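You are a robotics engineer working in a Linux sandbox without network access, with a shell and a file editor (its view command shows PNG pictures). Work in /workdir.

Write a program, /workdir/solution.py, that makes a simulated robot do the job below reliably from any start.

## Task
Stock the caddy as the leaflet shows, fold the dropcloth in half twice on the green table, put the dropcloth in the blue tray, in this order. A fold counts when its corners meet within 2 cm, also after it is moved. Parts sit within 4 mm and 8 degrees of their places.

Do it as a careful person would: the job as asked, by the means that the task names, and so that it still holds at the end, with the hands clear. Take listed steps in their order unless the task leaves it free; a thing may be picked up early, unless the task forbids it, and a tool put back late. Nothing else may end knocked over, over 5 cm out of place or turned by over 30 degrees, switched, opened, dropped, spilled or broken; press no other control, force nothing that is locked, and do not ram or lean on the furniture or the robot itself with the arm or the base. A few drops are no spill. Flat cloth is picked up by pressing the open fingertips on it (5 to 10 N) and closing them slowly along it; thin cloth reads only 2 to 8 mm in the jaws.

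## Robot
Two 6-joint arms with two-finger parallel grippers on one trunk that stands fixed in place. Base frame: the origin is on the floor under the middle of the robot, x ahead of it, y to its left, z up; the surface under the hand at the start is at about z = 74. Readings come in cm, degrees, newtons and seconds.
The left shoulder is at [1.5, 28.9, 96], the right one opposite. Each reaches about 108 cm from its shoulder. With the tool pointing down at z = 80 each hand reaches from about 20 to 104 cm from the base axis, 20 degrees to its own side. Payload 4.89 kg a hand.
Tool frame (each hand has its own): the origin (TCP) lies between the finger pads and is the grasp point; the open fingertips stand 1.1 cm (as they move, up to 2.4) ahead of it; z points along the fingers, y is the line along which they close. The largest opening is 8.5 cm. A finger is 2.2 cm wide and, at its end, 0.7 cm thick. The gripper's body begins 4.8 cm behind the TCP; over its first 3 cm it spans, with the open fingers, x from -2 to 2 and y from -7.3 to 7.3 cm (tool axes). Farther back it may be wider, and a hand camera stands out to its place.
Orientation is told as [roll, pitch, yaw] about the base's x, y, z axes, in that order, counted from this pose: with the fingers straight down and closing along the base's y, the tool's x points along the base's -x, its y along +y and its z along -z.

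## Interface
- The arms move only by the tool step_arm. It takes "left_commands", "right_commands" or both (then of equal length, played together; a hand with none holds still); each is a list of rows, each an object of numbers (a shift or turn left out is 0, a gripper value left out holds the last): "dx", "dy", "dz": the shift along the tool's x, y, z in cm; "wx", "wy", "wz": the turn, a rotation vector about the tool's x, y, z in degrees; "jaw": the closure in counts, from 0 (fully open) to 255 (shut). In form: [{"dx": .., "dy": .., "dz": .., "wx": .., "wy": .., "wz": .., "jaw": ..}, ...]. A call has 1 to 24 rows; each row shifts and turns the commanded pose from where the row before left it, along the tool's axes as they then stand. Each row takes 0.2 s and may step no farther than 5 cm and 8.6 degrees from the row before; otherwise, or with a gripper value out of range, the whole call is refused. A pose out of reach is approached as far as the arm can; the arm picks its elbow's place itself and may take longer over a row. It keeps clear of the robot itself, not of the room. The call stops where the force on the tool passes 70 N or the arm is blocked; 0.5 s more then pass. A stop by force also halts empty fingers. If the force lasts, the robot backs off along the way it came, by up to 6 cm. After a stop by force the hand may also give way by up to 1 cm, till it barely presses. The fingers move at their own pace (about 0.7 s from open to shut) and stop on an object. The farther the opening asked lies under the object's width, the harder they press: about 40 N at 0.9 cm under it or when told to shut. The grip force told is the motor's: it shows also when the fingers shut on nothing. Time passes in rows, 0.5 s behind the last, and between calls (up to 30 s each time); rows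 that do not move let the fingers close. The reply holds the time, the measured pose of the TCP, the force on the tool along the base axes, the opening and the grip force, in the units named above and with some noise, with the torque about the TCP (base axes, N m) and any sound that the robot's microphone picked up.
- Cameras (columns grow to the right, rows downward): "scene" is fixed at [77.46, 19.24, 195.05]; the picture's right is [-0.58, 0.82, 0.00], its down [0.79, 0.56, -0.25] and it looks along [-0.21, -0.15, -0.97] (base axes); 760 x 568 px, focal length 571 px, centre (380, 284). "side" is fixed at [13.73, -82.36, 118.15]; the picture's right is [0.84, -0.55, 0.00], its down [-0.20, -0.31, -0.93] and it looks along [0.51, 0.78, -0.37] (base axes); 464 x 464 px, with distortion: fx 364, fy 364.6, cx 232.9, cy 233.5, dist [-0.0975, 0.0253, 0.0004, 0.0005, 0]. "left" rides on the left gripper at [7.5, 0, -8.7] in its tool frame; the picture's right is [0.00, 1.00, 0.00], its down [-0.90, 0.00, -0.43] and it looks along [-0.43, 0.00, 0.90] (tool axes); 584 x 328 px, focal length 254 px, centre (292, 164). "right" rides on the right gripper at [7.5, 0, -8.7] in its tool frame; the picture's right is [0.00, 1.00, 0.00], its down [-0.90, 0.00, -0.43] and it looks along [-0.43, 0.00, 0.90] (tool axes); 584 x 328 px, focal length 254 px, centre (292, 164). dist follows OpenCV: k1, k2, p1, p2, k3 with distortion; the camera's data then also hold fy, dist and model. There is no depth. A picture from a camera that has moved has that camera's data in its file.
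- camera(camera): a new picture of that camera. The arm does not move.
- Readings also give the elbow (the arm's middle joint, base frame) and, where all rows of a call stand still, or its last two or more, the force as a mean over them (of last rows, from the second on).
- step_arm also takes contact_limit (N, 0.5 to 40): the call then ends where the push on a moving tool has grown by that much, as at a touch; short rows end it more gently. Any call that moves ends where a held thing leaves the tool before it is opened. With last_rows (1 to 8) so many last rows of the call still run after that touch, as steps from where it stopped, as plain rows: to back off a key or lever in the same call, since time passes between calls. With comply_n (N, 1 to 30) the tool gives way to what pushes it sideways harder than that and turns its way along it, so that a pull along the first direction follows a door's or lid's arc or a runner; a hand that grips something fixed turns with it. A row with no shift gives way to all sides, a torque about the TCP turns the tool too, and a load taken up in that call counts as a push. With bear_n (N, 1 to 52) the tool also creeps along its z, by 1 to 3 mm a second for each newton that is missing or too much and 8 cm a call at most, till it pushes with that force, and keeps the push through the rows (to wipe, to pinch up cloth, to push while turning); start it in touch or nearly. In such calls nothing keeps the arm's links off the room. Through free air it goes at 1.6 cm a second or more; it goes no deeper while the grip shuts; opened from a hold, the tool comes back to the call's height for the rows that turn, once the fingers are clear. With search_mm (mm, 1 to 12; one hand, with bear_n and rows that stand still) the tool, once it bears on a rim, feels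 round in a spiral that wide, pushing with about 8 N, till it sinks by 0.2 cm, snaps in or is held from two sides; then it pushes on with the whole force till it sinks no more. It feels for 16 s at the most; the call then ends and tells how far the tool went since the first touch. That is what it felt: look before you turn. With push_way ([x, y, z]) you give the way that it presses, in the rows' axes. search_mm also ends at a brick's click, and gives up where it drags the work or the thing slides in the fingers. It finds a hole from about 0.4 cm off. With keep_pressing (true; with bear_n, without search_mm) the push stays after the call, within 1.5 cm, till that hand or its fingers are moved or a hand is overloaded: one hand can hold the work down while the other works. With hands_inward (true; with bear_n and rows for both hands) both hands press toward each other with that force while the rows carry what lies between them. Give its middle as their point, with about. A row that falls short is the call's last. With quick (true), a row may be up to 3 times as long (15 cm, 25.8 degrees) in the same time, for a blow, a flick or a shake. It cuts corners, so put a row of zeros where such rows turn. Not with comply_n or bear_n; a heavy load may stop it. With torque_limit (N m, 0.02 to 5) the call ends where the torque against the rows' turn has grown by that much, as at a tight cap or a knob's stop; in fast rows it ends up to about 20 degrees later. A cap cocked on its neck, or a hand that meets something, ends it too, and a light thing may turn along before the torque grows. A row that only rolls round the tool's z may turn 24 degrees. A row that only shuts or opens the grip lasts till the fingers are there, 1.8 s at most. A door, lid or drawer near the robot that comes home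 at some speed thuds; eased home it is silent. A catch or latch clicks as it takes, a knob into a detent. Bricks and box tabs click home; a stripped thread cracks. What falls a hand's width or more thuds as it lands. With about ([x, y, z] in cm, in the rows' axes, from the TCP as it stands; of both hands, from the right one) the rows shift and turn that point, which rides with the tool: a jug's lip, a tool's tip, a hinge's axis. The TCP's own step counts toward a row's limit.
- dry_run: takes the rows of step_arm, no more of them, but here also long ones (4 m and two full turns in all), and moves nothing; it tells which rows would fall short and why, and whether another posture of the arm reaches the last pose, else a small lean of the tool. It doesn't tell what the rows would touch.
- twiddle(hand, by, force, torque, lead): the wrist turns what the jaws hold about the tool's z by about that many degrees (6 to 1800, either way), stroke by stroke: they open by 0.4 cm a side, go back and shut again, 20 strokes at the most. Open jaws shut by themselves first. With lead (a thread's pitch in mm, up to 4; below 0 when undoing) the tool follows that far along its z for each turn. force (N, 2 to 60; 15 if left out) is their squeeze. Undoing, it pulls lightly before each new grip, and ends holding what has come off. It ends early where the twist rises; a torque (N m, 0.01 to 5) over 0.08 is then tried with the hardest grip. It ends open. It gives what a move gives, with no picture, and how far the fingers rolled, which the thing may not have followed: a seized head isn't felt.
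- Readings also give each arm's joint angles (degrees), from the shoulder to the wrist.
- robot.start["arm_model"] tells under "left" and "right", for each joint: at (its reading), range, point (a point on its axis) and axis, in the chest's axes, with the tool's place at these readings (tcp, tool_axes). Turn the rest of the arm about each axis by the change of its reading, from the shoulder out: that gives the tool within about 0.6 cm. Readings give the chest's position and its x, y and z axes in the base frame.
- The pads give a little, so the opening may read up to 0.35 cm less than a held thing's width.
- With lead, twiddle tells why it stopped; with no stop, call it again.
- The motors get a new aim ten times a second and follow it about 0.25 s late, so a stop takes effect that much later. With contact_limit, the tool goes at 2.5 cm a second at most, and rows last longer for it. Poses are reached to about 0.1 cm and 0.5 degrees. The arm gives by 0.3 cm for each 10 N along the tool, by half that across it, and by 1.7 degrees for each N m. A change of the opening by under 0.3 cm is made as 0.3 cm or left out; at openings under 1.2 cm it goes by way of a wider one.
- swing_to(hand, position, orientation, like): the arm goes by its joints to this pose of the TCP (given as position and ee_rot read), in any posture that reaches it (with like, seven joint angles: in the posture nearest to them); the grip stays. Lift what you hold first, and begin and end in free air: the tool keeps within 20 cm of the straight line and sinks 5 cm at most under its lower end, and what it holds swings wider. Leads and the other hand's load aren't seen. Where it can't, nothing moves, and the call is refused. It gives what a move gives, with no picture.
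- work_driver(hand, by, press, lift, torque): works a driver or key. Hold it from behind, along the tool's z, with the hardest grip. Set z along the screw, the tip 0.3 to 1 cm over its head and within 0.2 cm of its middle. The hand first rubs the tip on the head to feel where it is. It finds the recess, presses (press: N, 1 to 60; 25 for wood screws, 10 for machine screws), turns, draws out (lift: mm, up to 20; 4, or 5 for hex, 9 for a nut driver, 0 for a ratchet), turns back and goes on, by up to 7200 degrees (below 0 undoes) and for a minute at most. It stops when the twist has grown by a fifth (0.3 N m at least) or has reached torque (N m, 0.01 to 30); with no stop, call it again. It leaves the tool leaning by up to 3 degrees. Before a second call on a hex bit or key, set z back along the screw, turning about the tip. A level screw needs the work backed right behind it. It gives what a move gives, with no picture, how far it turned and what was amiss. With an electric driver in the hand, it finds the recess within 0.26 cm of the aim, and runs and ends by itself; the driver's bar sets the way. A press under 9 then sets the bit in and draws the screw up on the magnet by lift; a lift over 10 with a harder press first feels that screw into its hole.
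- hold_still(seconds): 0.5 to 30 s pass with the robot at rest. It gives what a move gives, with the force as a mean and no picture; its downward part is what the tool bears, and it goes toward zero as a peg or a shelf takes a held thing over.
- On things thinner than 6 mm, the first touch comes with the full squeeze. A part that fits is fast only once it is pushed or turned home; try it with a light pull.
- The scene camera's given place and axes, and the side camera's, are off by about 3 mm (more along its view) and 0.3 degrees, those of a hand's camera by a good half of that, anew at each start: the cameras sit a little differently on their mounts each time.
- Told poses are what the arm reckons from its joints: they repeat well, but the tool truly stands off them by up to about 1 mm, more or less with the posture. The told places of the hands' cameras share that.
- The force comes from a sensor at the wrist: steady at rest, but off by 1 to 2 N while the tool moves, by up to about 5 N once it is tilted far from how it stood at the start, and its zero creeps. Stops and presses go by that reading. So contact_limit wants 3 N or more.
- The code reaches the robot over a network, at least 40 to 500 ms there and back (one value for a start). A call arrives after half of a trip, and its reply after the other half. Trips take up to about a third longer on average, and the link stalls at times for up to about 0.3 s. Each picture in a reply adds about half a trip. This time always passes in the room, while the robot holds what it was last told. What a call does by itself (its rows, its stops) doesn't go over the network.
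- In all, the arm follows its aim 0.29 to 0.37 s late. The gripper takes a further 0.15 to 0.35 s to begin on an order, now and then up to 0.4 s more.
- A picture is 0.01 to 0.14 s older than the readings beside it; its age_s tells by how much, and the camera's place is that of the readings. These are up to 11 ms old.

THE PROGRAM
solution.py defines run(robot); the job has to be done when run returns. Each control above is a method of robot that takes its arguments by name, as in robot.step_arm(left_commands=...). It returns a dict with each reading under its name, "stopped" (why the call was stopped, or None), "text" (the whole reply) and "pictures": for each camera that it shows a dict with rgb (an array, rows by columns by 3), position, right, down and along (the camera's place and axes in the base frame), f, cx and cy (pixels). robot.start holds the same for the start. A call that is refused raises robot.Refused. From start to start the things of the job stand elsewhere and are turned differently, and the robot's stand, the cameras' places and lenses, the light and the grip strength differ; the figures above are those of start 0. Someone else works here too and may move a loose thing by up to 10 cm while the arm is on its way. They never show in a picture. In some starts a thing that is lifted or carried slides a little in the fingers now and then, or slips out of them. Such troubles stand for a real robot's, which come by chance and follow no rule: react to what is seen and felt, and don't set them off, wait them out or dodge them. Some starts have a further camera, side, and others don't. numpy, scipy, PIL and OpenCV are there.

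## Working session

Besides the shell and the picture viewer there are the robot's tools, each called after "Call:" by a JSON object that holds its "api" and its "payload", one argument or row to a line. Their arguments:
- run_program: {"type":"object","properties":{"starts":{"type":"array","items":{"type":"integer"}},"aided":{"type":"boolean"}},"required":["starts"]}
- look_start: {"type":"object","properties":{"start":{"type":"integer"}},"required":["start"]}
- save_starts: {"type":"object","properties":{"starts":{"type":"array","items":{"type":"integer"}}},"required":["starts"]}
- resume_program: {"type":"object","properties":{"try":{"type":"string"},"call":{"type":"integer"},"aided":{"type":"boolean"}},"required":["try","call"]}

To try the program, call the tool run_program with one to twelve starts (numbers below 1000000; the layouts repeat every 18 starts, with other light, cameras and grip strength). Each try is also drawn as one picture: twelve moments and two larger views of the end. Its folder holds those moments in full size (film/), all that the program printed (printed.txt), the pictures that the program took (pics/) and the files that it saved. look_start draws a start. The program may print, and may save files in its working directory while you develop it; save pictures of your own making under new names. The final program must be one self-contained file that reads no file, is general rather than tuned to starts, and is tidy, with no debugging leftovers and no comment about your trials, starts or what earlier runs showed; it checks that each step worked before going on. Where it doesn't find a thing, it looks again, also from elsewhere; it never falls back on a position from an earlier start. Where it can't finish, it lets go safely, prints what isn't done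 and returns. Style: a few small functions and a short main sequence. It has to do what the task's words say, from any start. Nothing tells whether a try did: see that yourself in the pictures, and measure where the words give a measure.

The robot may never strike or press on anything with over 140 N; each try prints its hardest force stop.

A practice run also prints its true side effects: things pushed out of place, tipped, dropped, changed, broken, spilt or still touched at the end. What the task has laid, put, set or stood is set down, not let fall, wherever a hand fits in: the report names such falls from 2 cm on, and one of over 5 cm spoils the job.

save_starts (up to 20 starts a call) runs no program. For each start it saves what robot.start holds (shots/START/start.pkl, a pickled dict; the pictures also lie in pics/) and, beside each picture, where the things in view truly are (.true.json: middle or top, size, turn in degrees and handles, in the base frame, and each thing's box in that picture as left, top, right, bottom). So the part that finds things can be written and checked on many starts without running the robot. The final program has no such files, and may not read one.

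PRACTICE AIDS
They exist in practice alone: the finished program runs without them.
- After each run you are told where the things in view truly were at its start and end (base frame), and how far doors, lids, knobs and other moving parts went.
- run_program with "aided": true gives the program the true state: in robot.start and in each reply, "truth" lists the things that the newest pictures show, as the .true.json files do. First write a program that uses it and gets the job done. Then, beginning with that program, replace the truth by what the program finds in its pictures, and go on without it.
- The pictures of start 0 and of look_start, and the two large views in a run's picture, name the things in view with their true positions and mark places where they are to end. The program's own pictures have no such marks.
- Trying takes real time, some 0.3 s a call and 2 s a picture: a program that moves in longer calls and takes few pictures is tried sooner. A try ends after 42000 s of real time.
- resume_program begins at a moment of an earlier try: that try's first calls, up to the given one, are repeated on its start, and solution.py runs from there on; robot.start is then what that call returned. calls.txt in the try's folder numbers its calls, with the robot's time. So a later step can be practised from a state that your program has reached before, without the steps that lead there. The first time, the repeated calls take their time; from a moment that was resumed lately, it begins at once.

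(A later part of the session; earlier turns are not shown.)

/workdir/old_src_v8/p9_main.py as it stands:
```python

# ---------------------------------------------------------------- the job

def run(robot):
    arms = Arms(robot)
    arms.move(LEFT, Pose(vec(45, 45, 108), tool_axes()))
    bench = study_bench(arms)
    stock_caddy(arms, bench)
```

```bash
cd /workdir && cat src/p9_main.py
```

```text
# ---------------------------------------------------------------- the job

def clear_hand(arms, hand):
    """Set down whatever a hand still holds, and lift the hand clear."""
    if arms.width(hand) > 0.08 and arms.squeeze(hand) > 2:
        arms.feel(hand, at_height(arms.aim[hand], TABLE + 3), limit=4)
        arms.grip([hand], arms.width(hand) + 1.5)
    rise(arms, hand)


def run(robot):
    arms = Arms(robot)
    to_do = ["stocking the caddy", "folding the dropcloth and putting it in the tray"]
    try:
        bench = insist(study_bench, arms)
        stock_caddy(arms, bench)
        to_do.pop(0)
        stow_cloth(arms, bench)
        print("The job is done.")
    except Unfinished as trouble:
        print(f"Not done: {'; '.join(to_do)} ({trouble}).")
    for hand in HANDS:
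        with suppress(Setback):
            clear_hand(arms, hand)
```

```bash
cd /workdir && cat src/p1_core.py && cat dev.py
```

```text
"""Stock the paint caddy, fold the dropcloth twice and lay it in the blue tray.

Lengths are in cm, angles in degrees and forces in N. Places are in the base frame.
"""
from collections import namedtuple
from contextlib import suppress
from itertools import chain, cycle, product

import cv2
import numpy as np
from scipy.spatial.transform import Rotation

HANDS = LEFT, RIGHT = "left", "right"
SIDE, OTHER = {LEFT: 1, RIGHT: -1}, {LEFT: RIGHT, RIGHT: LEFT}
SHOULDER = {LEFT: np.array([6.0, 42.0]), RIGHT: np.array([6.0, -42.0])}
TABLE = 74.0
CAMERA_MOUNT = np.array([7.5, 0.0, -8.8])


class Setback(Exception):
    """A step did not work out; it may be tried again."""


class Unfinished(Exception):
    """A step of the job could not be done."""


def insist(step, *arguments):
    """The result of a step that is given up to three tries."""
    for _ in range(3):
        try:
            return step(*arguments)
        except Setback as setback:
            trouble = str(setback)
            note("INSIST", step.__name__, trouble)
    raise Unfinished(trouble)


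# ---------------------------------------------------------------- geometry

Pose = namedtuple("Pose", "place axes")
Solid = namedtuple("Solid", "xy yaw half radius bottom top lean", defaults=[0])


def vec(*values):
    return np.hstack(values).astype(float)


def norm(vectors):
    return np.linalg.norm(vectors, axis=-1)


def unit(vectors):
    return vectors / np.maximum(norm(vectors), 1e-9)[..., None]


def wrap(angle, period=360):
    return (angle + period / 2) % period - period / 2


def heading(direction):
    return np.degrees(np.arctan2(direction[1], direction[0]))


def toward(angle):
    return vec(np.cos(np.radians(angle)), np.sin(np.radians(angle)))


def turn(rotation_vector):
    return Rotation.from_rotvec(rotation_vector, degrees=True).as_matrix()


def spin(yaw):
    return turn([0, 0, yaw])


def tool_axes(yaw=0, pitch=0, roll=0):
    """Axes of a tool that points down at zero angles."""
    return spin(yaw) @ turn([0, pitch, 0]) @ turn([roll, 0, 0]) @ np.diag([-1.0, 1.0, -1.0])


def turn_between(axes, other):
    return Rotation.from_matrix(axes.T @ other).as_rotvec(degrees=True)


def compose(outer, inner):
    return Pose(outer.place + outer.axes @ inner.place, outer.axes @ inner.axes)


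def relative(origin, pose):
    return Pose(origin.axes.T @ (pose.place - origin.place), origin.axes.T @ pose.axes)


def shifted(pose, shift):
    return Pose(pose.place + shift, pose.axes)


def at_height(pose, z):
    return Pose(vec(pose.place[:2], z), pose.axes)


def between(start, end, share):
    return Pose(start.place + (end.place - start.place) * share,
                start.axes @ turn(turn_between(start.axes, end.axes) * share))


def spread_out(pose, points):
    """Points given in a pose's own frame, in the base frame."""
    return pose.place + points @ pose.axes.T


def placed(points, xy, yaw, z=0.0):
    return points @ spin(yaw).T + vec(xy, z)


def gap(points, solids):
    """Distance from each point to the nearest upright rounded box, negative inside one."""
    nearest = np.full(points.shape[:-1], 99.0)
    for solid in solids:
        offset = points[..., :2] - solid.xy - (points[..., 2:] - solid.bottom) * (solid.lean, 0)
        beyond = np.abs(offset @ spin(solid.yaw)[:2, :2]) - solid.half
        side = norm(np.maximum(beyond, 0)) + np.minimum(beyond.max(-1), 0) - solid.radius
        height = np.maximum(points[..., 2] - solid.top, solid.bottom - points[..., 2])
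        nearest = np.minimum(nearest, np.maximum(side, height))
    return nearest


def ring(radius, z, x=0.0, y=0.0, count=48):
    """A level circle as edge pieces, each a point and its neighbour along the edge."""
    angle = np.linspace(0, 2 * np.pi, count, endpoint=False)[:, None] + [0, 0.01]
    return np.stack([x + radius * np.cos(angle), y + radius * np.sin(angle), z + 0 * angle], -1)


def line(start, end, spacing=0.4):
    """A straight edge as edge pieces."""
    start, end = vec(*start), vec(*end)
    count = max(2, round(norm(end - start) / spacing))
    share = np.linspace(0, 1, count + 2)[1:-1, None] + [0, 0.001]
    return start + share[..., None] * (end - start)


def frame(half_x, half_y, z, x=0.0, y=0.0):
    """A level rectangle as edge pieces."""
    corners = [(x + i * half_x, y + j * half_y, z) for i, j in ((1, 1), (-1, 1), (-1, -1), (1, -1))]
    return np.concatenate([line(corners[k - 1], corners[k]) for k in range(4)])


# ---------------------------------------------------------------- the gripper's shape

def fingertip(width):
    """How far the fingertips stand ahead of the TCP at this opening."""
    return float(np.interp(width, [0, 1.8, 3.1, 4.5, 5.8, 7.2, 8.5], [2.47, 2.47, 2.38, 2.24, 1.97, 1.6, 1.13]))


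def finger_sections(width):
    """Corners of cross-sections through both fingers, in the tool frame."""
    tip, inner, knuckle = fingertip(width), width / 2, 6.3 + 0.14 * width
    sections = [(tip, 1.1, inner, inner + 0.75), (tip - 0.7, 1.1, inner, inner + 1.35),
                (tip - 2.2, 1.1, inner, inner + 1.35), (tip - 3.8, 1.1, inner, inner + 1.35),
                (tip - 4.7, 1.9, inner, inner + 3.1), (-4.8, 1.9, 0.7, (inner + 3.1 + knuckle) / 2),
                (-6.7, 1.9, 0, knuckle), (-9.6, 1.9, 0, knuckle)]
    return np.array([[[(x, side * y, z) for x in (-half, half) for y in (near, far)]
                      for z, half, near, far in sections] for side in (-1, 1)])


def hand_points(width):
    """Points on the outside of the gripper, its camera and the wrist, in the tool frame."""
    corners = finger_sections(width).reshape(-1, 4, 3)
    fingers = [(corners[:, i] + corners[:, j]) / 2 for i in range(4) for j in range(i, 4)]
    wrist = [ring(4.3, z, count=12)[:, 0] for z in (-8, -12, -16, -20, -25, -30)]
    camera = list(product((-5.3, 6, 8, 10), (-2.2, 0, 2.2), (-8, -12)))
    return np.concatenate(fingers + wrist + [camera])


def forearm_room(hand, tool, solids):
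    """How far the forearm's end keeps from the solids; it comes down low when the tool leans outward."""
    wrist = tool.place - 24.2 * tool.axes[:, 2]
    out = wrist[:2] - SHOULDER[hand]
    across = vec(toward(heading(out) + SIDE[hand] * np.degrees(np.arcsin(min(1, 13.4 / norm(out)))) + 90), 0)
    joint = wrist - 10 * unit(np.cross(tool.axes[:, 2], across))
    return gap(joint + across * SIDE[hand] * vec(-4, 1, 6, 11, 16)[:, None], solids).min() - 8


# ---------------------------------------------------------------- moving

def row_between(start, end):
    step = vec(relative(start, end).place, turn_between(start.axes, end.axes))
    return dict(zip(("dx", "dy", "dz", "wx", "wy", "wz"), step.tolist()))


def jaw_counts(width):
    return int(np.clip(round((8.52 - width) / 0.0334), 0, 255))


class Arms:
    """Both arms, with the poses they were last told and their latest readings."""

    def __init__(self, robot):
        self.robot, self.reading = robot, robot.start
        self.aim = {hand: self.pose(hand) for hand in (LEFT, RIGHT)}
        self.camera_error = {hand: np.zeros(6) for hand in (LEFT, RIGHT)}

    def pose(self, hand):
        return Pose(vec(*self.reading[hand + "_position"]), tool_axes(*self.reading[hand + "_ee_rot"][::-1]))

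    def width(self, hand):
        return self.reading[hand + "_grip_width"]

    def squeeze(self, hand):
        return self.reading[hand + "_grip_force"]

    def force(self, hand):
        return vec(*self.reading[hand + "_ft_force"])

    def look(self, hand):
        data = self.robot.camera(camera=hand)["pictures"][hand]
        return Picture(data, self.pose(hand), self.width(hand)).correct(self.camera_error[hand])

    def reaches(self, ways):
        """Whether the hands can pass through their lists of poses."""
        rows = {hand + "_commands": [row_between(*pair) for pair in zip([self.aim[hand]] + way, way)]
                for hand, way in ways.items()}
        try:
            return "short" not in self.robot.dry_run(**rows)["text"]
        except self.robot.Refused:
            return False

    def send(self, rows, **options):
        try:
            self.reading = self.robot.step_arm(**{hand + "_commands": rows[hand] for hand in rows}, **options)
        except self.robot.Refused as refusal:
            raise Setback(str(refusal)) from refusal
        note(self.reading, rows, options)

    def follow(self, ways, step=4.5, width=None, **options):
        """Move the hands together through their lists of poses; tells whether they got to the end."""
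        if not self.reaches(ways):
            raise Setback("a pose is out of reach")
        tracks = {hand: [self.aim[hand]] for hand in ways}
        for leg, stride in enumerate(np.broadcast_to(step, len(next(iter(ways.values()))))):
            ends = {hand: (tracks[hand][-1], way[leg]) for hand, way in ways.items()}
            count = 1 + int(max(max(norm(b.place - a.place) / stride, norm(turn_between(a.axes, b.axes)) / 8)
                                for a, b in ends.values()))
            for hand in ways:
                tracks[hand] += [between(*ends[hand], (k + 1) / count) for k in range(count)]
        for first in range(1, len(next(iter(tracks.values()))), 24):
            pieces = {hand: [self.aim[hand]] + track[first:first + 24] for hand, track in tracks.items()}
            jaw = {} if width is None else {"jaw": jaw_counts(width)}
            self.send({hand: [row_between(*pair) | jaw for pair in zip(piece, piece[1:])]
                       for hand, piece in pieces.items()}, **options)
            if not all([self.arrived(hand, piece[-1]) for hand, piece in pieces.items()]):
                return False
        return True

    def arrived(self, hand, aim):
        """Bring the hand's aim up to date after a call, and tell whether the hand got there."""
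        pose = self.pose(hand)
        miss = max(norm(pose.place - aim.place), norm(turn_between(pose.axes, aim.axes)) / 4)
        failed = bool(self.reading["stopped"]) or miss > 1.2
        self.aim[hand] = pose if failed or (miss > 0.2 and norm(self.force(hand)) < 2.5) else aim
        return not failed

    def go(self, ways, **options):
        """Like follow, for moves that nothing should stop."""
        if not self.follow(ways, **options):
            raise Setback(self.reading["stopped"] or "a move fell short")

    def move(self, hand, *poses, **options):
        self.go({hand: list(poses)}, **options)

    def feel(self, hand, *poses, limit=6, step=0.45):
        """Move slowly and stop at a touch; tells whether the way was free."""
        return self.follow({hand: list(poses)}, step=step, contact_limit=limit)

    def grip(self, hands, width):
        self.send({hand: [{"jaw": jaw_counts(width)}] for hand in hands})

    def view(self, hand, eye, yaw=0, pitch=15, width=None):
        """A picture from eye, or from as near to it as the arm reaches."""
        for lean, back in ((0, 0), (12, 0), (24, 2), (24, 8), (36, 14)):
            axes = tool_axes(yaw, pitch - lean)
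            pose = Pose(vec(*eye) - (back, 0, 0) - axes @ CAMERA_MOUNT, axes)
            if self.reaches({hand: [pose]}):
                self.move(hand, pose, width=width)
                break
        return self.look(hand)


# dev hooks
import pickle as _pk, time as _tm, sys as _sys, builtins as _bi
np.set_printoptions(precision=2,suppress=True,linewidth=200)
_LOG=open('log.txt','w',buffering=1); _T0=_tm.time(); _N=[0]
def _f(x):
    if isinstance(x,(float,np.floating)): return f'{x:.2f}'
    if isinstance(x,(list,tuple)): return '('+' '.join(map(_f,x))+')'
    return str(x)
def _who():
    f=_sys._getframe(2); n=[]
    while f and len(n)<2:
        c=f.f_code.co_name
        if c not in('send','follow','go','move','feel','grip','look','view','_look','<listcomp>','rise'): n.append(c)
        f=f.f_back
    return n[0]
def note(*a):
    if isinstance(a[0],dict) and 'stopped' in a[0]:
        r=a[0]
        for h in a[1]: _bi.print('  >',_who(),h[0],len(a[1][h]),r[h+'_position'],r[h+'_ee_rot'],'F',r[h+'_ft_force'],'w',r[h+'_grip_width'],r[h+'_grip_force'],'t',r['time_s'],round(_tm.time()-_T0),(r['stopped'] or '')[:110],file=_LOG)
    else: _bi.print(*map(_f,a),file=_LOG)
def print(*a): _bi.print(*a); note('PRINT',*a)
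def _look(self,hand):
    r=self.robot.camera(camera=hand); d=r['pictures'][hand]; _N[0]+=1; tag=_who(); self.truth=r.get('truth')
    _pk.dump(dict(pic=d,truth=r.get('truth'),tcp=tuple(self.pose(hand)),w=self.width(hand),tag=tag,hand=hand,err=self.camera_error[hand]),open(f'snap{_N[0]:03d}_{tag}.pkl','wb'))
    note('  snap',_N[0],tag,hand[0])
    return Picture(d,self.pose(hand),self.width(hand)).correct(self.camera_error[hand])
Arms.look=_look
_reaches=Arms.reaches
def _r(self,ways):
    ok=_reaches(self,ways)
    if not ok: note('  unreachable',[(h[0],[p.place for p in w]) for h,w in ways.items()])
    return ok
Arms.reaches=_r
```

```bash
cd /workdir && cat src/p5_sheet.py && sed -n 1,250p src/p6_cloth.py
```

```text
# ---------------------------------------------------------------- seeing the cloth and the tray

CELL = 0.2
CLOTH_LENGTH, CLOTH_WIDTH = 50.55, 35.0
Tip = namedtuple("Tip", "xy inward quality flaw")
Sheet = namedtuple("Sheet", "outline area middle tips whole")


def corners_of(solid):
    half = solid.half + solid.radius
    return np.array([placed(vec(half * signs, z), solid.xy + ((z - solid.bottom) * solid.lean, 0), solid.yaw)
                     for signs in product((-1, 1), repeat=2) for z in (solid.bottom, solid.top)])


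def cloth_evidence(picture, grid, off_tray):
    """Positive where the picture shows cloth, negative where it shows something else, NaN where it shows nothing.

    The cloth is more orange than the table, except where it is overexposed.
    """
    image = cv2.GaussianBlur(picture.rgb, (0, 0), 0.8)
    colours = sample(image, picture.pixels(grid))
    warmth = tint(colours)[..., :2] @ (1, -0.5)
    exposure = colours[..., 0] / max(np.percentile(image[..., 0], 99.5), 222)
    seen = picture.shows(grid) & (colours[..., 0] > 22)
    plain = warmth[seen & off_tray & (exposure < 0.95)]
    if len(plain) < 500:
        return np.full(warmth.shape, np.nan)
    table = np.percentile(plain[plain > np.percentile(plain, 40) - 0.2], 10)
    limit = table + np.interp(exposure, (0.8, 0.93, 0.97, 0.99), (0.155, 0.115, 0, -0.1))
    return np.where(seen, warmth - limit, np.nan)


def largest_patch(mask, grid):
    """The outline of the largest patch of a mask on a level grid, in even steps of CELL; None if there is none."""
    def border(image):
        contours, _ = cv2.findContours(image, cv2.RETR_EXTERNAL, cv2.CHAIN_APPROX_NONE)
        return max(contours, key=cv2.contourArea, default=None)

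    contour = border(cv2.morphologyEx(mask.astype(np.uint8), cv2.MORPH_OPEN, np.ones((3, 3), np.uint8)))
    if contour is None or cv2.contourArea(contour) * CELL ** 2 < 25:
        return None
    patch = cv2.fillPoly(np.zeros(mask.shape, np.uint8), [contour], 1)
    contour = border(cv2.morphologyEx(patch, cv2.MORPH_CLOSE, cv2.getStructuringElement(cv2.MORPH_ELLIPSE, (15, 15))))
    points = grid[contour[:, 0, 1], contour[:, 0, 0], :2]
    points = sum(np.roll(points, k, 0) for k in (-1, 0, 1)) / 3
    along = np.cumsum(norm(points - np.roll(points, 1, 0)))
    steps = np.arange(0, along[-1], CELL)
    return np.stack([np.interp(steps, along, values, period=along[-1]) for values in points.T], -1)


def fit_corner(outline, index):
    """Where the straight legs on both sides of an outline's point cross, and how far they are from a flat corner."""
    legs = [outline[(index + side * np.arange(7, 40)) % len(outline)] for side in (-1, 1)]
    normals = np.array([np.linalg.svd(leg - leg.mean(0))[2][1] for leg in legs])
    levels = [leg @ normal for leg, normal in zip(legs, normals)]
    crossing = np.linalg.lstsq(normals, np.mean(levels, axis=1))[0]
    crooked, blunt = np.ptp(levels, axis=1).max() / 2, norm(outline - crossing).min() - 0.2
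    return crossing, max(crooked, blunt, 3 * abs(normals[0] @ normals[1]))


def find_tips(outline):
    """The points where an outline comes to a tip; the quality tells how much each is like a true corner."""
    def legs(length):
        return [(np.roll(outline, side * round(length / CELL), 0) - outline) @ (1, 1j) for side in (-1, 1)]

    def angles(length):
        ahead, behind = legs(length)
        return np.degrees(np.angle(behind / ahead)) % 360

    blunt = angles(1.6) + angles(3.5)
    likeness = np.mean([np.exp(-((angles(length) - 93) / 22) ** 2) for length in (1.6, 3.5, 7, 12)], axis=0)
    halfway = np.degrees(np.angle(legs(5)[0])) + angles(5) / 2
    tips = []
    for index in np.argsort(blunt)[:(blunt < 290).sum()]:
        if all(norm(outline[index] - tip.xy) > 4 for tip in tips):
            corner, flaw = fit_corner(outline, index)
            tips.append(Tip(corner if flaw < 0.6 else outline[index], toward(halfway[index]), likeness[index], flaw))
    return tips


def straight_run(outline, start, side, most=54):
    """How far an outline runs straight on from one of its points: the point where that ends."""
    points = np.roll(outline[::side], -norm(outline[::side] - start).argmin(), 0)
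    for count in range(min(len(points) // 2, round(most / CELL)), 10, -3):
        if np.abs((points[:count] - start) @ toward(heading(points[count] - start) + 90)).max() < 1:
            break
    return points[count]


def find_hem(sheet):
    """The left and right corner of a short edge that lies flat and single on the robot's side of the cloth, or None."""
    for left, right in product([tip.xy for tip in sheet.tips if tip.flaw < 0.9], repeat=2):
        inward = toward(heading(left - right) - 90)
        if (abs(norm(left - right) - CLOTH_WIDTH) < 1.6 and inward[0] > 0.8
                and norm(straight_run(sheet.outline, left, 1) - right) < 3.5):
            runs = [(straight_run(sheet.outline, corner, side) - corner) @ inward
                    for corner, side in ((left, -1), (right, 1))]
            note("hem", left, right, runs)
            if min(runs) > 24 and sheet.area > 1200:
                return np.array([left, right])
    return None


def see_cloth(pictures, bench):
    """The cloth's outline on the table, or None."""
    grid = level_grid(bench.corner + (33.5, 75), (33, 47), TABLE + 0.2, CELL)
    for picture in pictures:
        for solid in bench.furniture()[1:] + [bench.stocked_caddy()]:
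            picture.hide(corners_of(solid._replace(radius=0.7)))
    off_tray = gap(grid, [bench.tray]) > 2
    evidence = np.fmin.reduce([cloth_evidence(picture, grid, off_tray) for picture in pictures])
    outline = largest_patch(evidence > 0, grid)
    if outline is None:
        return None
    shape = cv2.moments(outline.astype(np.float32))
    unseen = cv2.dilate(np.isnan(evidence).astype(np.uint8), np.ones((5, 5), np.uint8))
    hidden = outline[unseen[tuple(np.round((outline - grid[0, 0, :2]) / CELL).astype(int).T)] > 0]
    tips = [tip for tip in find_tips(outline) if not (norm(hidden - tip.xy) < 1.5).any()]
    return Sheet(outline, shape["m00"], vec(shape["m10"], shape["m01"]) / shape["m00"], tips, len(hidden) * CELL < 4)


def blueness(picture, grid):
    """How much bluer than the table the picture is on a grid, NaN where it shows nothing."""
    colours = sample(cv2.GaussianBlur(picture.rgb, (0, 0), 0.8), picture.pixels(grid)) + 4
    blue = np.where(picture.shows(grid), np.log(colours[..., 2] / colours[..., 1]), np.nan)
    return blue - np.nanpercentile(blue, 15)


def see_tray(pictures, bench):
    """The blue tray as far as it is seen, with its long side along its own x; None if it is not seen."""
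    grid = level_grid(bench.corner + (35, 98), (33, 28), TABLE + 4, CELL)
    outline = largest_patch(np.fmin.reduce([blueness(picture, grid) for picture in pictures]) > 0.16, grid)
    if outline is None:
        return None
    middle, size, yaw = cv2.minAreaRect(outline.astype(np.float32))
    yaw = wrap(yaw + 90 * (size[1] > size[0]), 180)
    return Solid(vec(*middle), yaw, np.sort(size)[::-1] / 2 - 2, 2, TABLE, TABLE + 4)


def fit_rectangle(outline):
    """The corners, anticlockwise, of the four straight edges that best follow an outline, and its worst misfit."""
    corners = cv2.boxPoints(cv2.minAreaRect(outline.astype(np.float32))).astype(float)
    for _ in range(2):
        sides = np.roll(corners, -1, 0) - corners
        offsets = (outline[:, None] - corners) @ (1, 1j) / (unit(sides) @ (1, 1j))
        nearest, lines = np.abs(offsets.imag).argmin(1), []
        for k in range(4):
            points = outline[nearest == k].astype(np.float32)
            if len(points) < 10:
                return corners, 99.0
            dx, dy, x, y = cv2.fitLine(points, cv2.DIST_HUBER, 0.3, 0.01, 0.01)[:, 0]
            lines.append((-dy, dx, dy * x - dx * y))
        crossings = np.cross(np.roll(lines, 1, 0), lines)
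        corners = crossings[:, :2] / crossings[:, 2:]
    return corners, max(np.abs(offsets.imag).min(1).max(), 0.7 * norm(outline[:, None] - corners).min(0).max())


# ---------------------------------------------------------------- holding the cloth

Pinch = namedtuple("Pinch", "xy yaw turn opening next_turn bias", defaults=[0, np.zeros(2)])
Plan = namedtuple("Plan", "hold lifting laying")
FOLDED_SIZE = {1: (25.25, 35.5), 2: (17.65, 25.4)}
ONE_LAYER, FIN_DRAG, FIN_OPENING = 0.305, 5, 6.8
PATIENCE = 1900


class Missed(Setback):
    """A pinch has caught no cloth."""


def lane(bench):
    """The y of the middle of the free table between the caddy and the tray."""
    return min((bench.caddy[1] + 13.6 + corners_of(bench.tray)[:, 1].min()) / 2, bench.caddy[1] + 41)


def obstacles(bench):
    """The things on the table; of the tray, its four walls."""
    half = bench.tray.half + bench.tray.radius
    walls = [bench.tray._replace(xy=placed(vec(side * (half - 0.3) * axis, 0), bench.tray.xy, bench.tray.yaw)[:2],
                                 half=(half - 0.3) * axis[::-1], radius=0.3) for axis in np.eye(2) for side in (-1, 1)]
    return bench.solids()[1:] + walls


def has_room(arms, bench, ways):
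    """Whether the hands keep clear of the table, of the things on it and of each other on their ways."""
    outside, solids = hand_points(5.6), obstacles(bench)
    tools = {hand: [between(*pair, share) for pair in zip([arms.aim[hand]] + way, way)
                    for share in (0.25, 0.5, 0.75, 1)] for hand, way in ways.items()}
    hands = np.array([[spread_out(tool, outside) for tool in way] for way in tools.values()])
    return (hands[..., outside[:, 2] < -2, 2].min() > TABLE + 0.5 and gap(hands, solids).min() > 0.5
            and all(forearm_room(hand, tool, solids) > 0.5 for hand in tools for tool in tools[hand][3::4])
            and (len(hands) == 1 or norm(hands[0][:, ::2, None] - hands[1][:, None, ::2]).min() > 4))


def possible(arms, bench, ways):
    return has_room(arms, bench, ways) and arms.reaches(ways)


def lies_clear(bench, end, direction, length, width):
    """Whether cloth of this size that reaches back from a place would lie on the free table."""
    border = placed(frame(length / 2, width / 2, TABLE + 1, -length / 2)[:, 0], end, heading(direction))
    return gap(border, obstacles(bench)).min() > 0.8 and border[:, 0].min() > bench.corner[0] + 1


def look_down(arms, targets, height):
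    """Pictures of the table around a target for each hand."""
    ways = {}
    for hand, xy in targets.items():
        rise(arms, hand)
        for pitch, lower in ((15, 0), (5, 0), (-5, 0), (-15, 0), (-25, 0), (-35, 0), (28, 0), (15, 10)):
            axes = tool_axes(0, pitch)
            eye = vec(xy - (height * np.tan(np.radians(13 - pitch)), 0), TABLE + height - lower)
            if arms.reaches({hand: [Pose(eye - axes @ CAMERA_MOUNT, axes)]}):
                ways[hand] = [Pose(eye - axes @ CAMERA_MOUNT, axes)]
                break
    if ways:
        arms.go(ways, width=1.5)
    return [arms.look(hand) for hand in targets]


def park(arms, bench, hand):
    """Take a hand out of the other one's way."""
    rise(arms, hand)
    arms.move(hand, Pose(vec(42, lane(bench) + SIDE[hand] * 50, 112), tool_axes()))


def find_tray(arms, bench):
    pictures, tray = [], None
    for shift in ((0, 0), (-10, 0), (14, 0), (0, 12), (0, -12)):
        pictures += look_down(arms, {LEFT: (tray.xy if tray else bench.corner + (28, 100)) + shift}, 45)
        tray = see_tray(pictures, bench)
        if tray and np.abs(tray.half - (14.9, 10.9)).max() < 0.6:
            bench.tray = tray._replace(half=tray.half - 0.6)
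            note("tray", tray)
            return
    raise Unfinished("the blue tray was not found")


def look_at_cloth(arms, bench):
    """The cloth's outline, from as many views as it takes to see all of it."""
    pictures, sheet = [], None
    centre = vec(bench.caddy[0] + 8, lane(bench))
    for shift in ((0, 0), (12, 0), (-11, 0), (4, 20), (0, -14)):
        pictures += look_down(arms, {hand: centre + shift + (0, SIDE[hand] * 15) for hand in HANDS}, 50)
        sheet = see_cloth(pictures, bench)
        if sheet and sheet.whole:
            break
    if sheet is None:
        raise Unfinished("the cloth is not on the table")
    note("sheet", sheet.area, sheet.whole, [(tip.xy, tip.flaw) for tip in sheet.tips if tip.flaw < 1.2], truth(arms, "seen") is None)
    return sheet


def look_past(arms, bench, holder):
    """The cloth that trails behind the hand that holds it, as seen by the other hand."""
    hand, pictures = OTHER[holder], []
    for back in (23, 42):
        target = vec(max(fingertips_of(arms, holder)[0][0] - back, 30), lane(bench) + SIDE[hand] * 5)
        pictures += look_down(arms, {hand: target}, 54)
        pictures[-1].hide(spread_out(arms.aim[holder], hand_points(1)))
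    sheet = see_cloth(pictures, bench)
    if sheet is None:
        raise Setback("the cloth does not lie where it was drawn")
    note("sheet", sheet.area, sheet.whole, [(tip.xy, tip.flaw) for tip in sheet.tips if tip.flaw < 1.2], truth(arms, "seen") is None)
    return sheet


def fingertips_of(arms, hand):
    """The place of a hand's shut fingertips, and their height over the table."""
    point = spread_out(arms.aim[hand], vec(0, 0, fingertip(0)))
    return point[:2], point[2] - TABLE


def fingertips_at(xy, height, axes, opening=0.0):
    """The tool pose with the fingertips' lowest edge at this height over the table."""
    return Pose(vec(xy, TABLE + height + 1.1 * abs(axes[2, 0])) - axes[:, 2] * fingertip(opening), axes)


def tipped(axes, swing):
    """Tool axes with the fingers swung toward a level direction, by as many degrees as that is long."""
    return turn([swing[1], -swing[0], 0]) @ axes


def reaching(hand, xy, height, axes):
    """Like fingertips_at, but with the fingers swung outward or inward as far as the arm needs to get there."""
    out = xy - SHOULDER[hand]
    for lean in range(0, 50, 3):
        cos, sin = toward(lean)
        if np.hypot(norm(out) - 26.7 * sin - 10 * cos, TABLE + height - 96 + 26.7 * cos - 10 * sin) < 80:
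            break
    return fingertips_at(xy, height, tipped(axes, unit(out) * (lean - 2.3 * max(0, 30 - norm(out)))))


def pinch_at(hand, xy, direction, yaw, opening, next_turn=0):
    """A pinch that has this yaw once it is turned so that a direction in the cloth points to the other hand's side."""
    turning = wrap(-90 * SIDE[hand] - heading(direction))
    return Pinch(xy, yaw - turning, turning, opening, next_turn)


def kept(arms, hand, turning=0):
    """The hold that a hand has already, as a pinch that is to be turned by so much, or else back to no yaw."""
    yaw = wrap(heading(arms.aim[hand].axes[:, 1]) - 90)
    return Pinch(fingertips_of(arms, hand)[0], yaw, -yaw if turning is None else turning - wrap(yaw, 30), 0)


def approach(tool, pinch):
    """The way from a pose down to a pinch; it keeps to its own side at first."""
    low = fingertips_at(pinch.xy, 0, tipped(tool_axes(pinch.yaw), 2.5 * pinch.bias), pinch.opening)
    x, y, z = tool.place - low.place
    aside = shifted(low, (0.2 * x, 0.6 * y, np.clip(0.6 * z, 14, 19)))
    return [aside] + [shifted(low, (0, 0, height)) for height in (13, 3, 1.5, 0)]


def retreat(hand, tool):
    """The way out of the cloth that a hand has laid down."""
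    out = shifted(tool, (0, 0, 1.2) - 3.5 * tool.axes[:, 2])
    x, y, z = spread_out(out, vec(0, 0, fingertip(0)))
    return [out, reaching(hand, vec(x, y), z - TABLE + 12, tool_axes(heading(tool.axes[:, 1]) - 90))]


def holds_cloth(arms, hand):
    return 0.08 < arms.width(hand) < (2.5 if arms.squeeze(hand) > 2 else 1.2)


def in_turn(stages):
    return {hand: [stage[hand] for stage in stages] for hand in stages[0]}


class Hold:
    """Pinches of one or both hands that carry the cloth as one, and swing it to face a given way."""

    def __init__(self, pinches, facing=0, rise=0, stretch=0):
        ends = [pinches[hand].xy for hand in HANDS if hand in pinches]
        self.pinches, self.facing, self.middle = pinches, facing, np.mean(ends, axis=0)
        self.across = heading(ends[0] - ends[-1])
        self.span = np.hypot(norm(ends[0] - ends[-1]), rise) + stretch

    def at(self, xy, height, share=1, tilt=(0, 0)):
        """The hands' poses with the middle between their fingertips at a place, after a share of the swing."""
        half = toward(self.across + wrap(self.facing + 90 - self.across) * share) * self.span / 2
        return {hand: reaching(hand, xy + SIDE[hand] * half, height,
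                               tipped(tool_axes(pinch.yaw + (pinch.turn + self.facing) * share), tilt))
                for hand, pinch in self.pinches.items()}

    def lifting(self, xy, height):
        """Stages that lift the cloth and swing it to hang at a place."""
        return [self.at(self.middle + (xy - self.middle) * share, min(height, limit), share)
                for share, limit in ((0, 28), (0.3, 50), (0.65, height), (1, height))]

    def drawing(self, bench, start, end, hang, low, tilt=0):
        """Stages that draw the hanging cloth onto the table, so that all its layers trail straight behind the hands.

        Where it hangs beyond the table's near edge, that edge sweeps it back; elsewhere it touches down at a glance.
        """
        direction = unit(end - start)
        first = [(0, hang - 9)] if start[0] < bench.corner[0] - 4 else [(0, hang + 2), (12, hang - 3)]
        last = [(4, low + 1.5), (0, low)]
        return ([self.at(start + direction * ahead, height) for ahead, height in first]
                + [self.at(end - direction * back, height, 1, -direction * tilt) for back, height in last])

    def ways(self, arms, stages):
        """The hands' ways down to their pinches and on through the stages."""
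        return {hand: (approach(arms.aim[hand], pinch) if pinch.opening else [arms.aim[hand]] * 5)
                + [stage[hand] for stage in stages] + retreat(hand, stages[-1][hand])
                for hand, pinch in self.pinches.items()}


def present_hold(arms, hands, facing=0):
    return Hold({hand: kept(arms, hand) for hand in hands}, facing)


def play(arms, shifts, widths=None):
    """Shift the hands row by row, in base axes, and keep their aims up to date."""
    jaws = [{"jaw": jaw_counts(width)} for width in widths] if widths else [{}] * 24
    arms.send({hand: [row_between(arms.aim[hand], shifted(arms.aim[hand], shift)) | jaw
                      for shift, jaw in zip(steps, jaws)] for hand, steps in shifts.items()})
    for hand, steps in shifts.items():
        arms.aim[hand] = arms.pose(hand) if arms.reading["stopped"] else shifted(arms.aim[hand], np.sum(steps, axis=0))


def gather(arms, pinches):
    """Shut the fingers slowly with their tips kept at one height; in a pinch with a bias, only one finger travels."""
    for _ in range(3):
        widths = [*np.arange(min(map(arms.width, pinches)), 1.3, -0.45), 0]
        steps = [((wide - narrow) / 2, fingertip(narrow) - fingertip(wide)) for wide, narrow in zip(widths, widths[1:])]
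        play(arms, {hand: [vec(pinch.bias * slide, lift) for slide, lift in [(0, 0), *steps, (0, 0), (0, 0)]]
                    for hand, pinch in pinches.items()}, widths[1:] + [0] * 3)
        if not arms.reading["stopped"]:
            break


def hover(arms, pinches):
    """Bring the open fingertips just over their pinches."""
    arms.go({hand: approach(arms.aim[hand], pinch)[:-1] for hand, pinch in pinches.items()},
            step=(4.8, 4.8, 3.5, 1.6), width=max(pinch.opening for pinch in pinches.values()))


def press_on(arms, pinches, force):
    """Press the hovering fingertips on the cloth."""
    idle = {hand: arms.force(hand)[2] for hand in pinches}
    arms.follow({hand: approach(arms.aim[hand], pinch)[-1:] for hand, pinch in pinches.items()},
                step=0.35, contact_limit=force + 4)
    for _ in range(6):
        lack = {hand: force + idle[hand] - arms.force(hand)[2] for hand in pinches}
        if max(map(abs, lack.values())) < 2.5:
```

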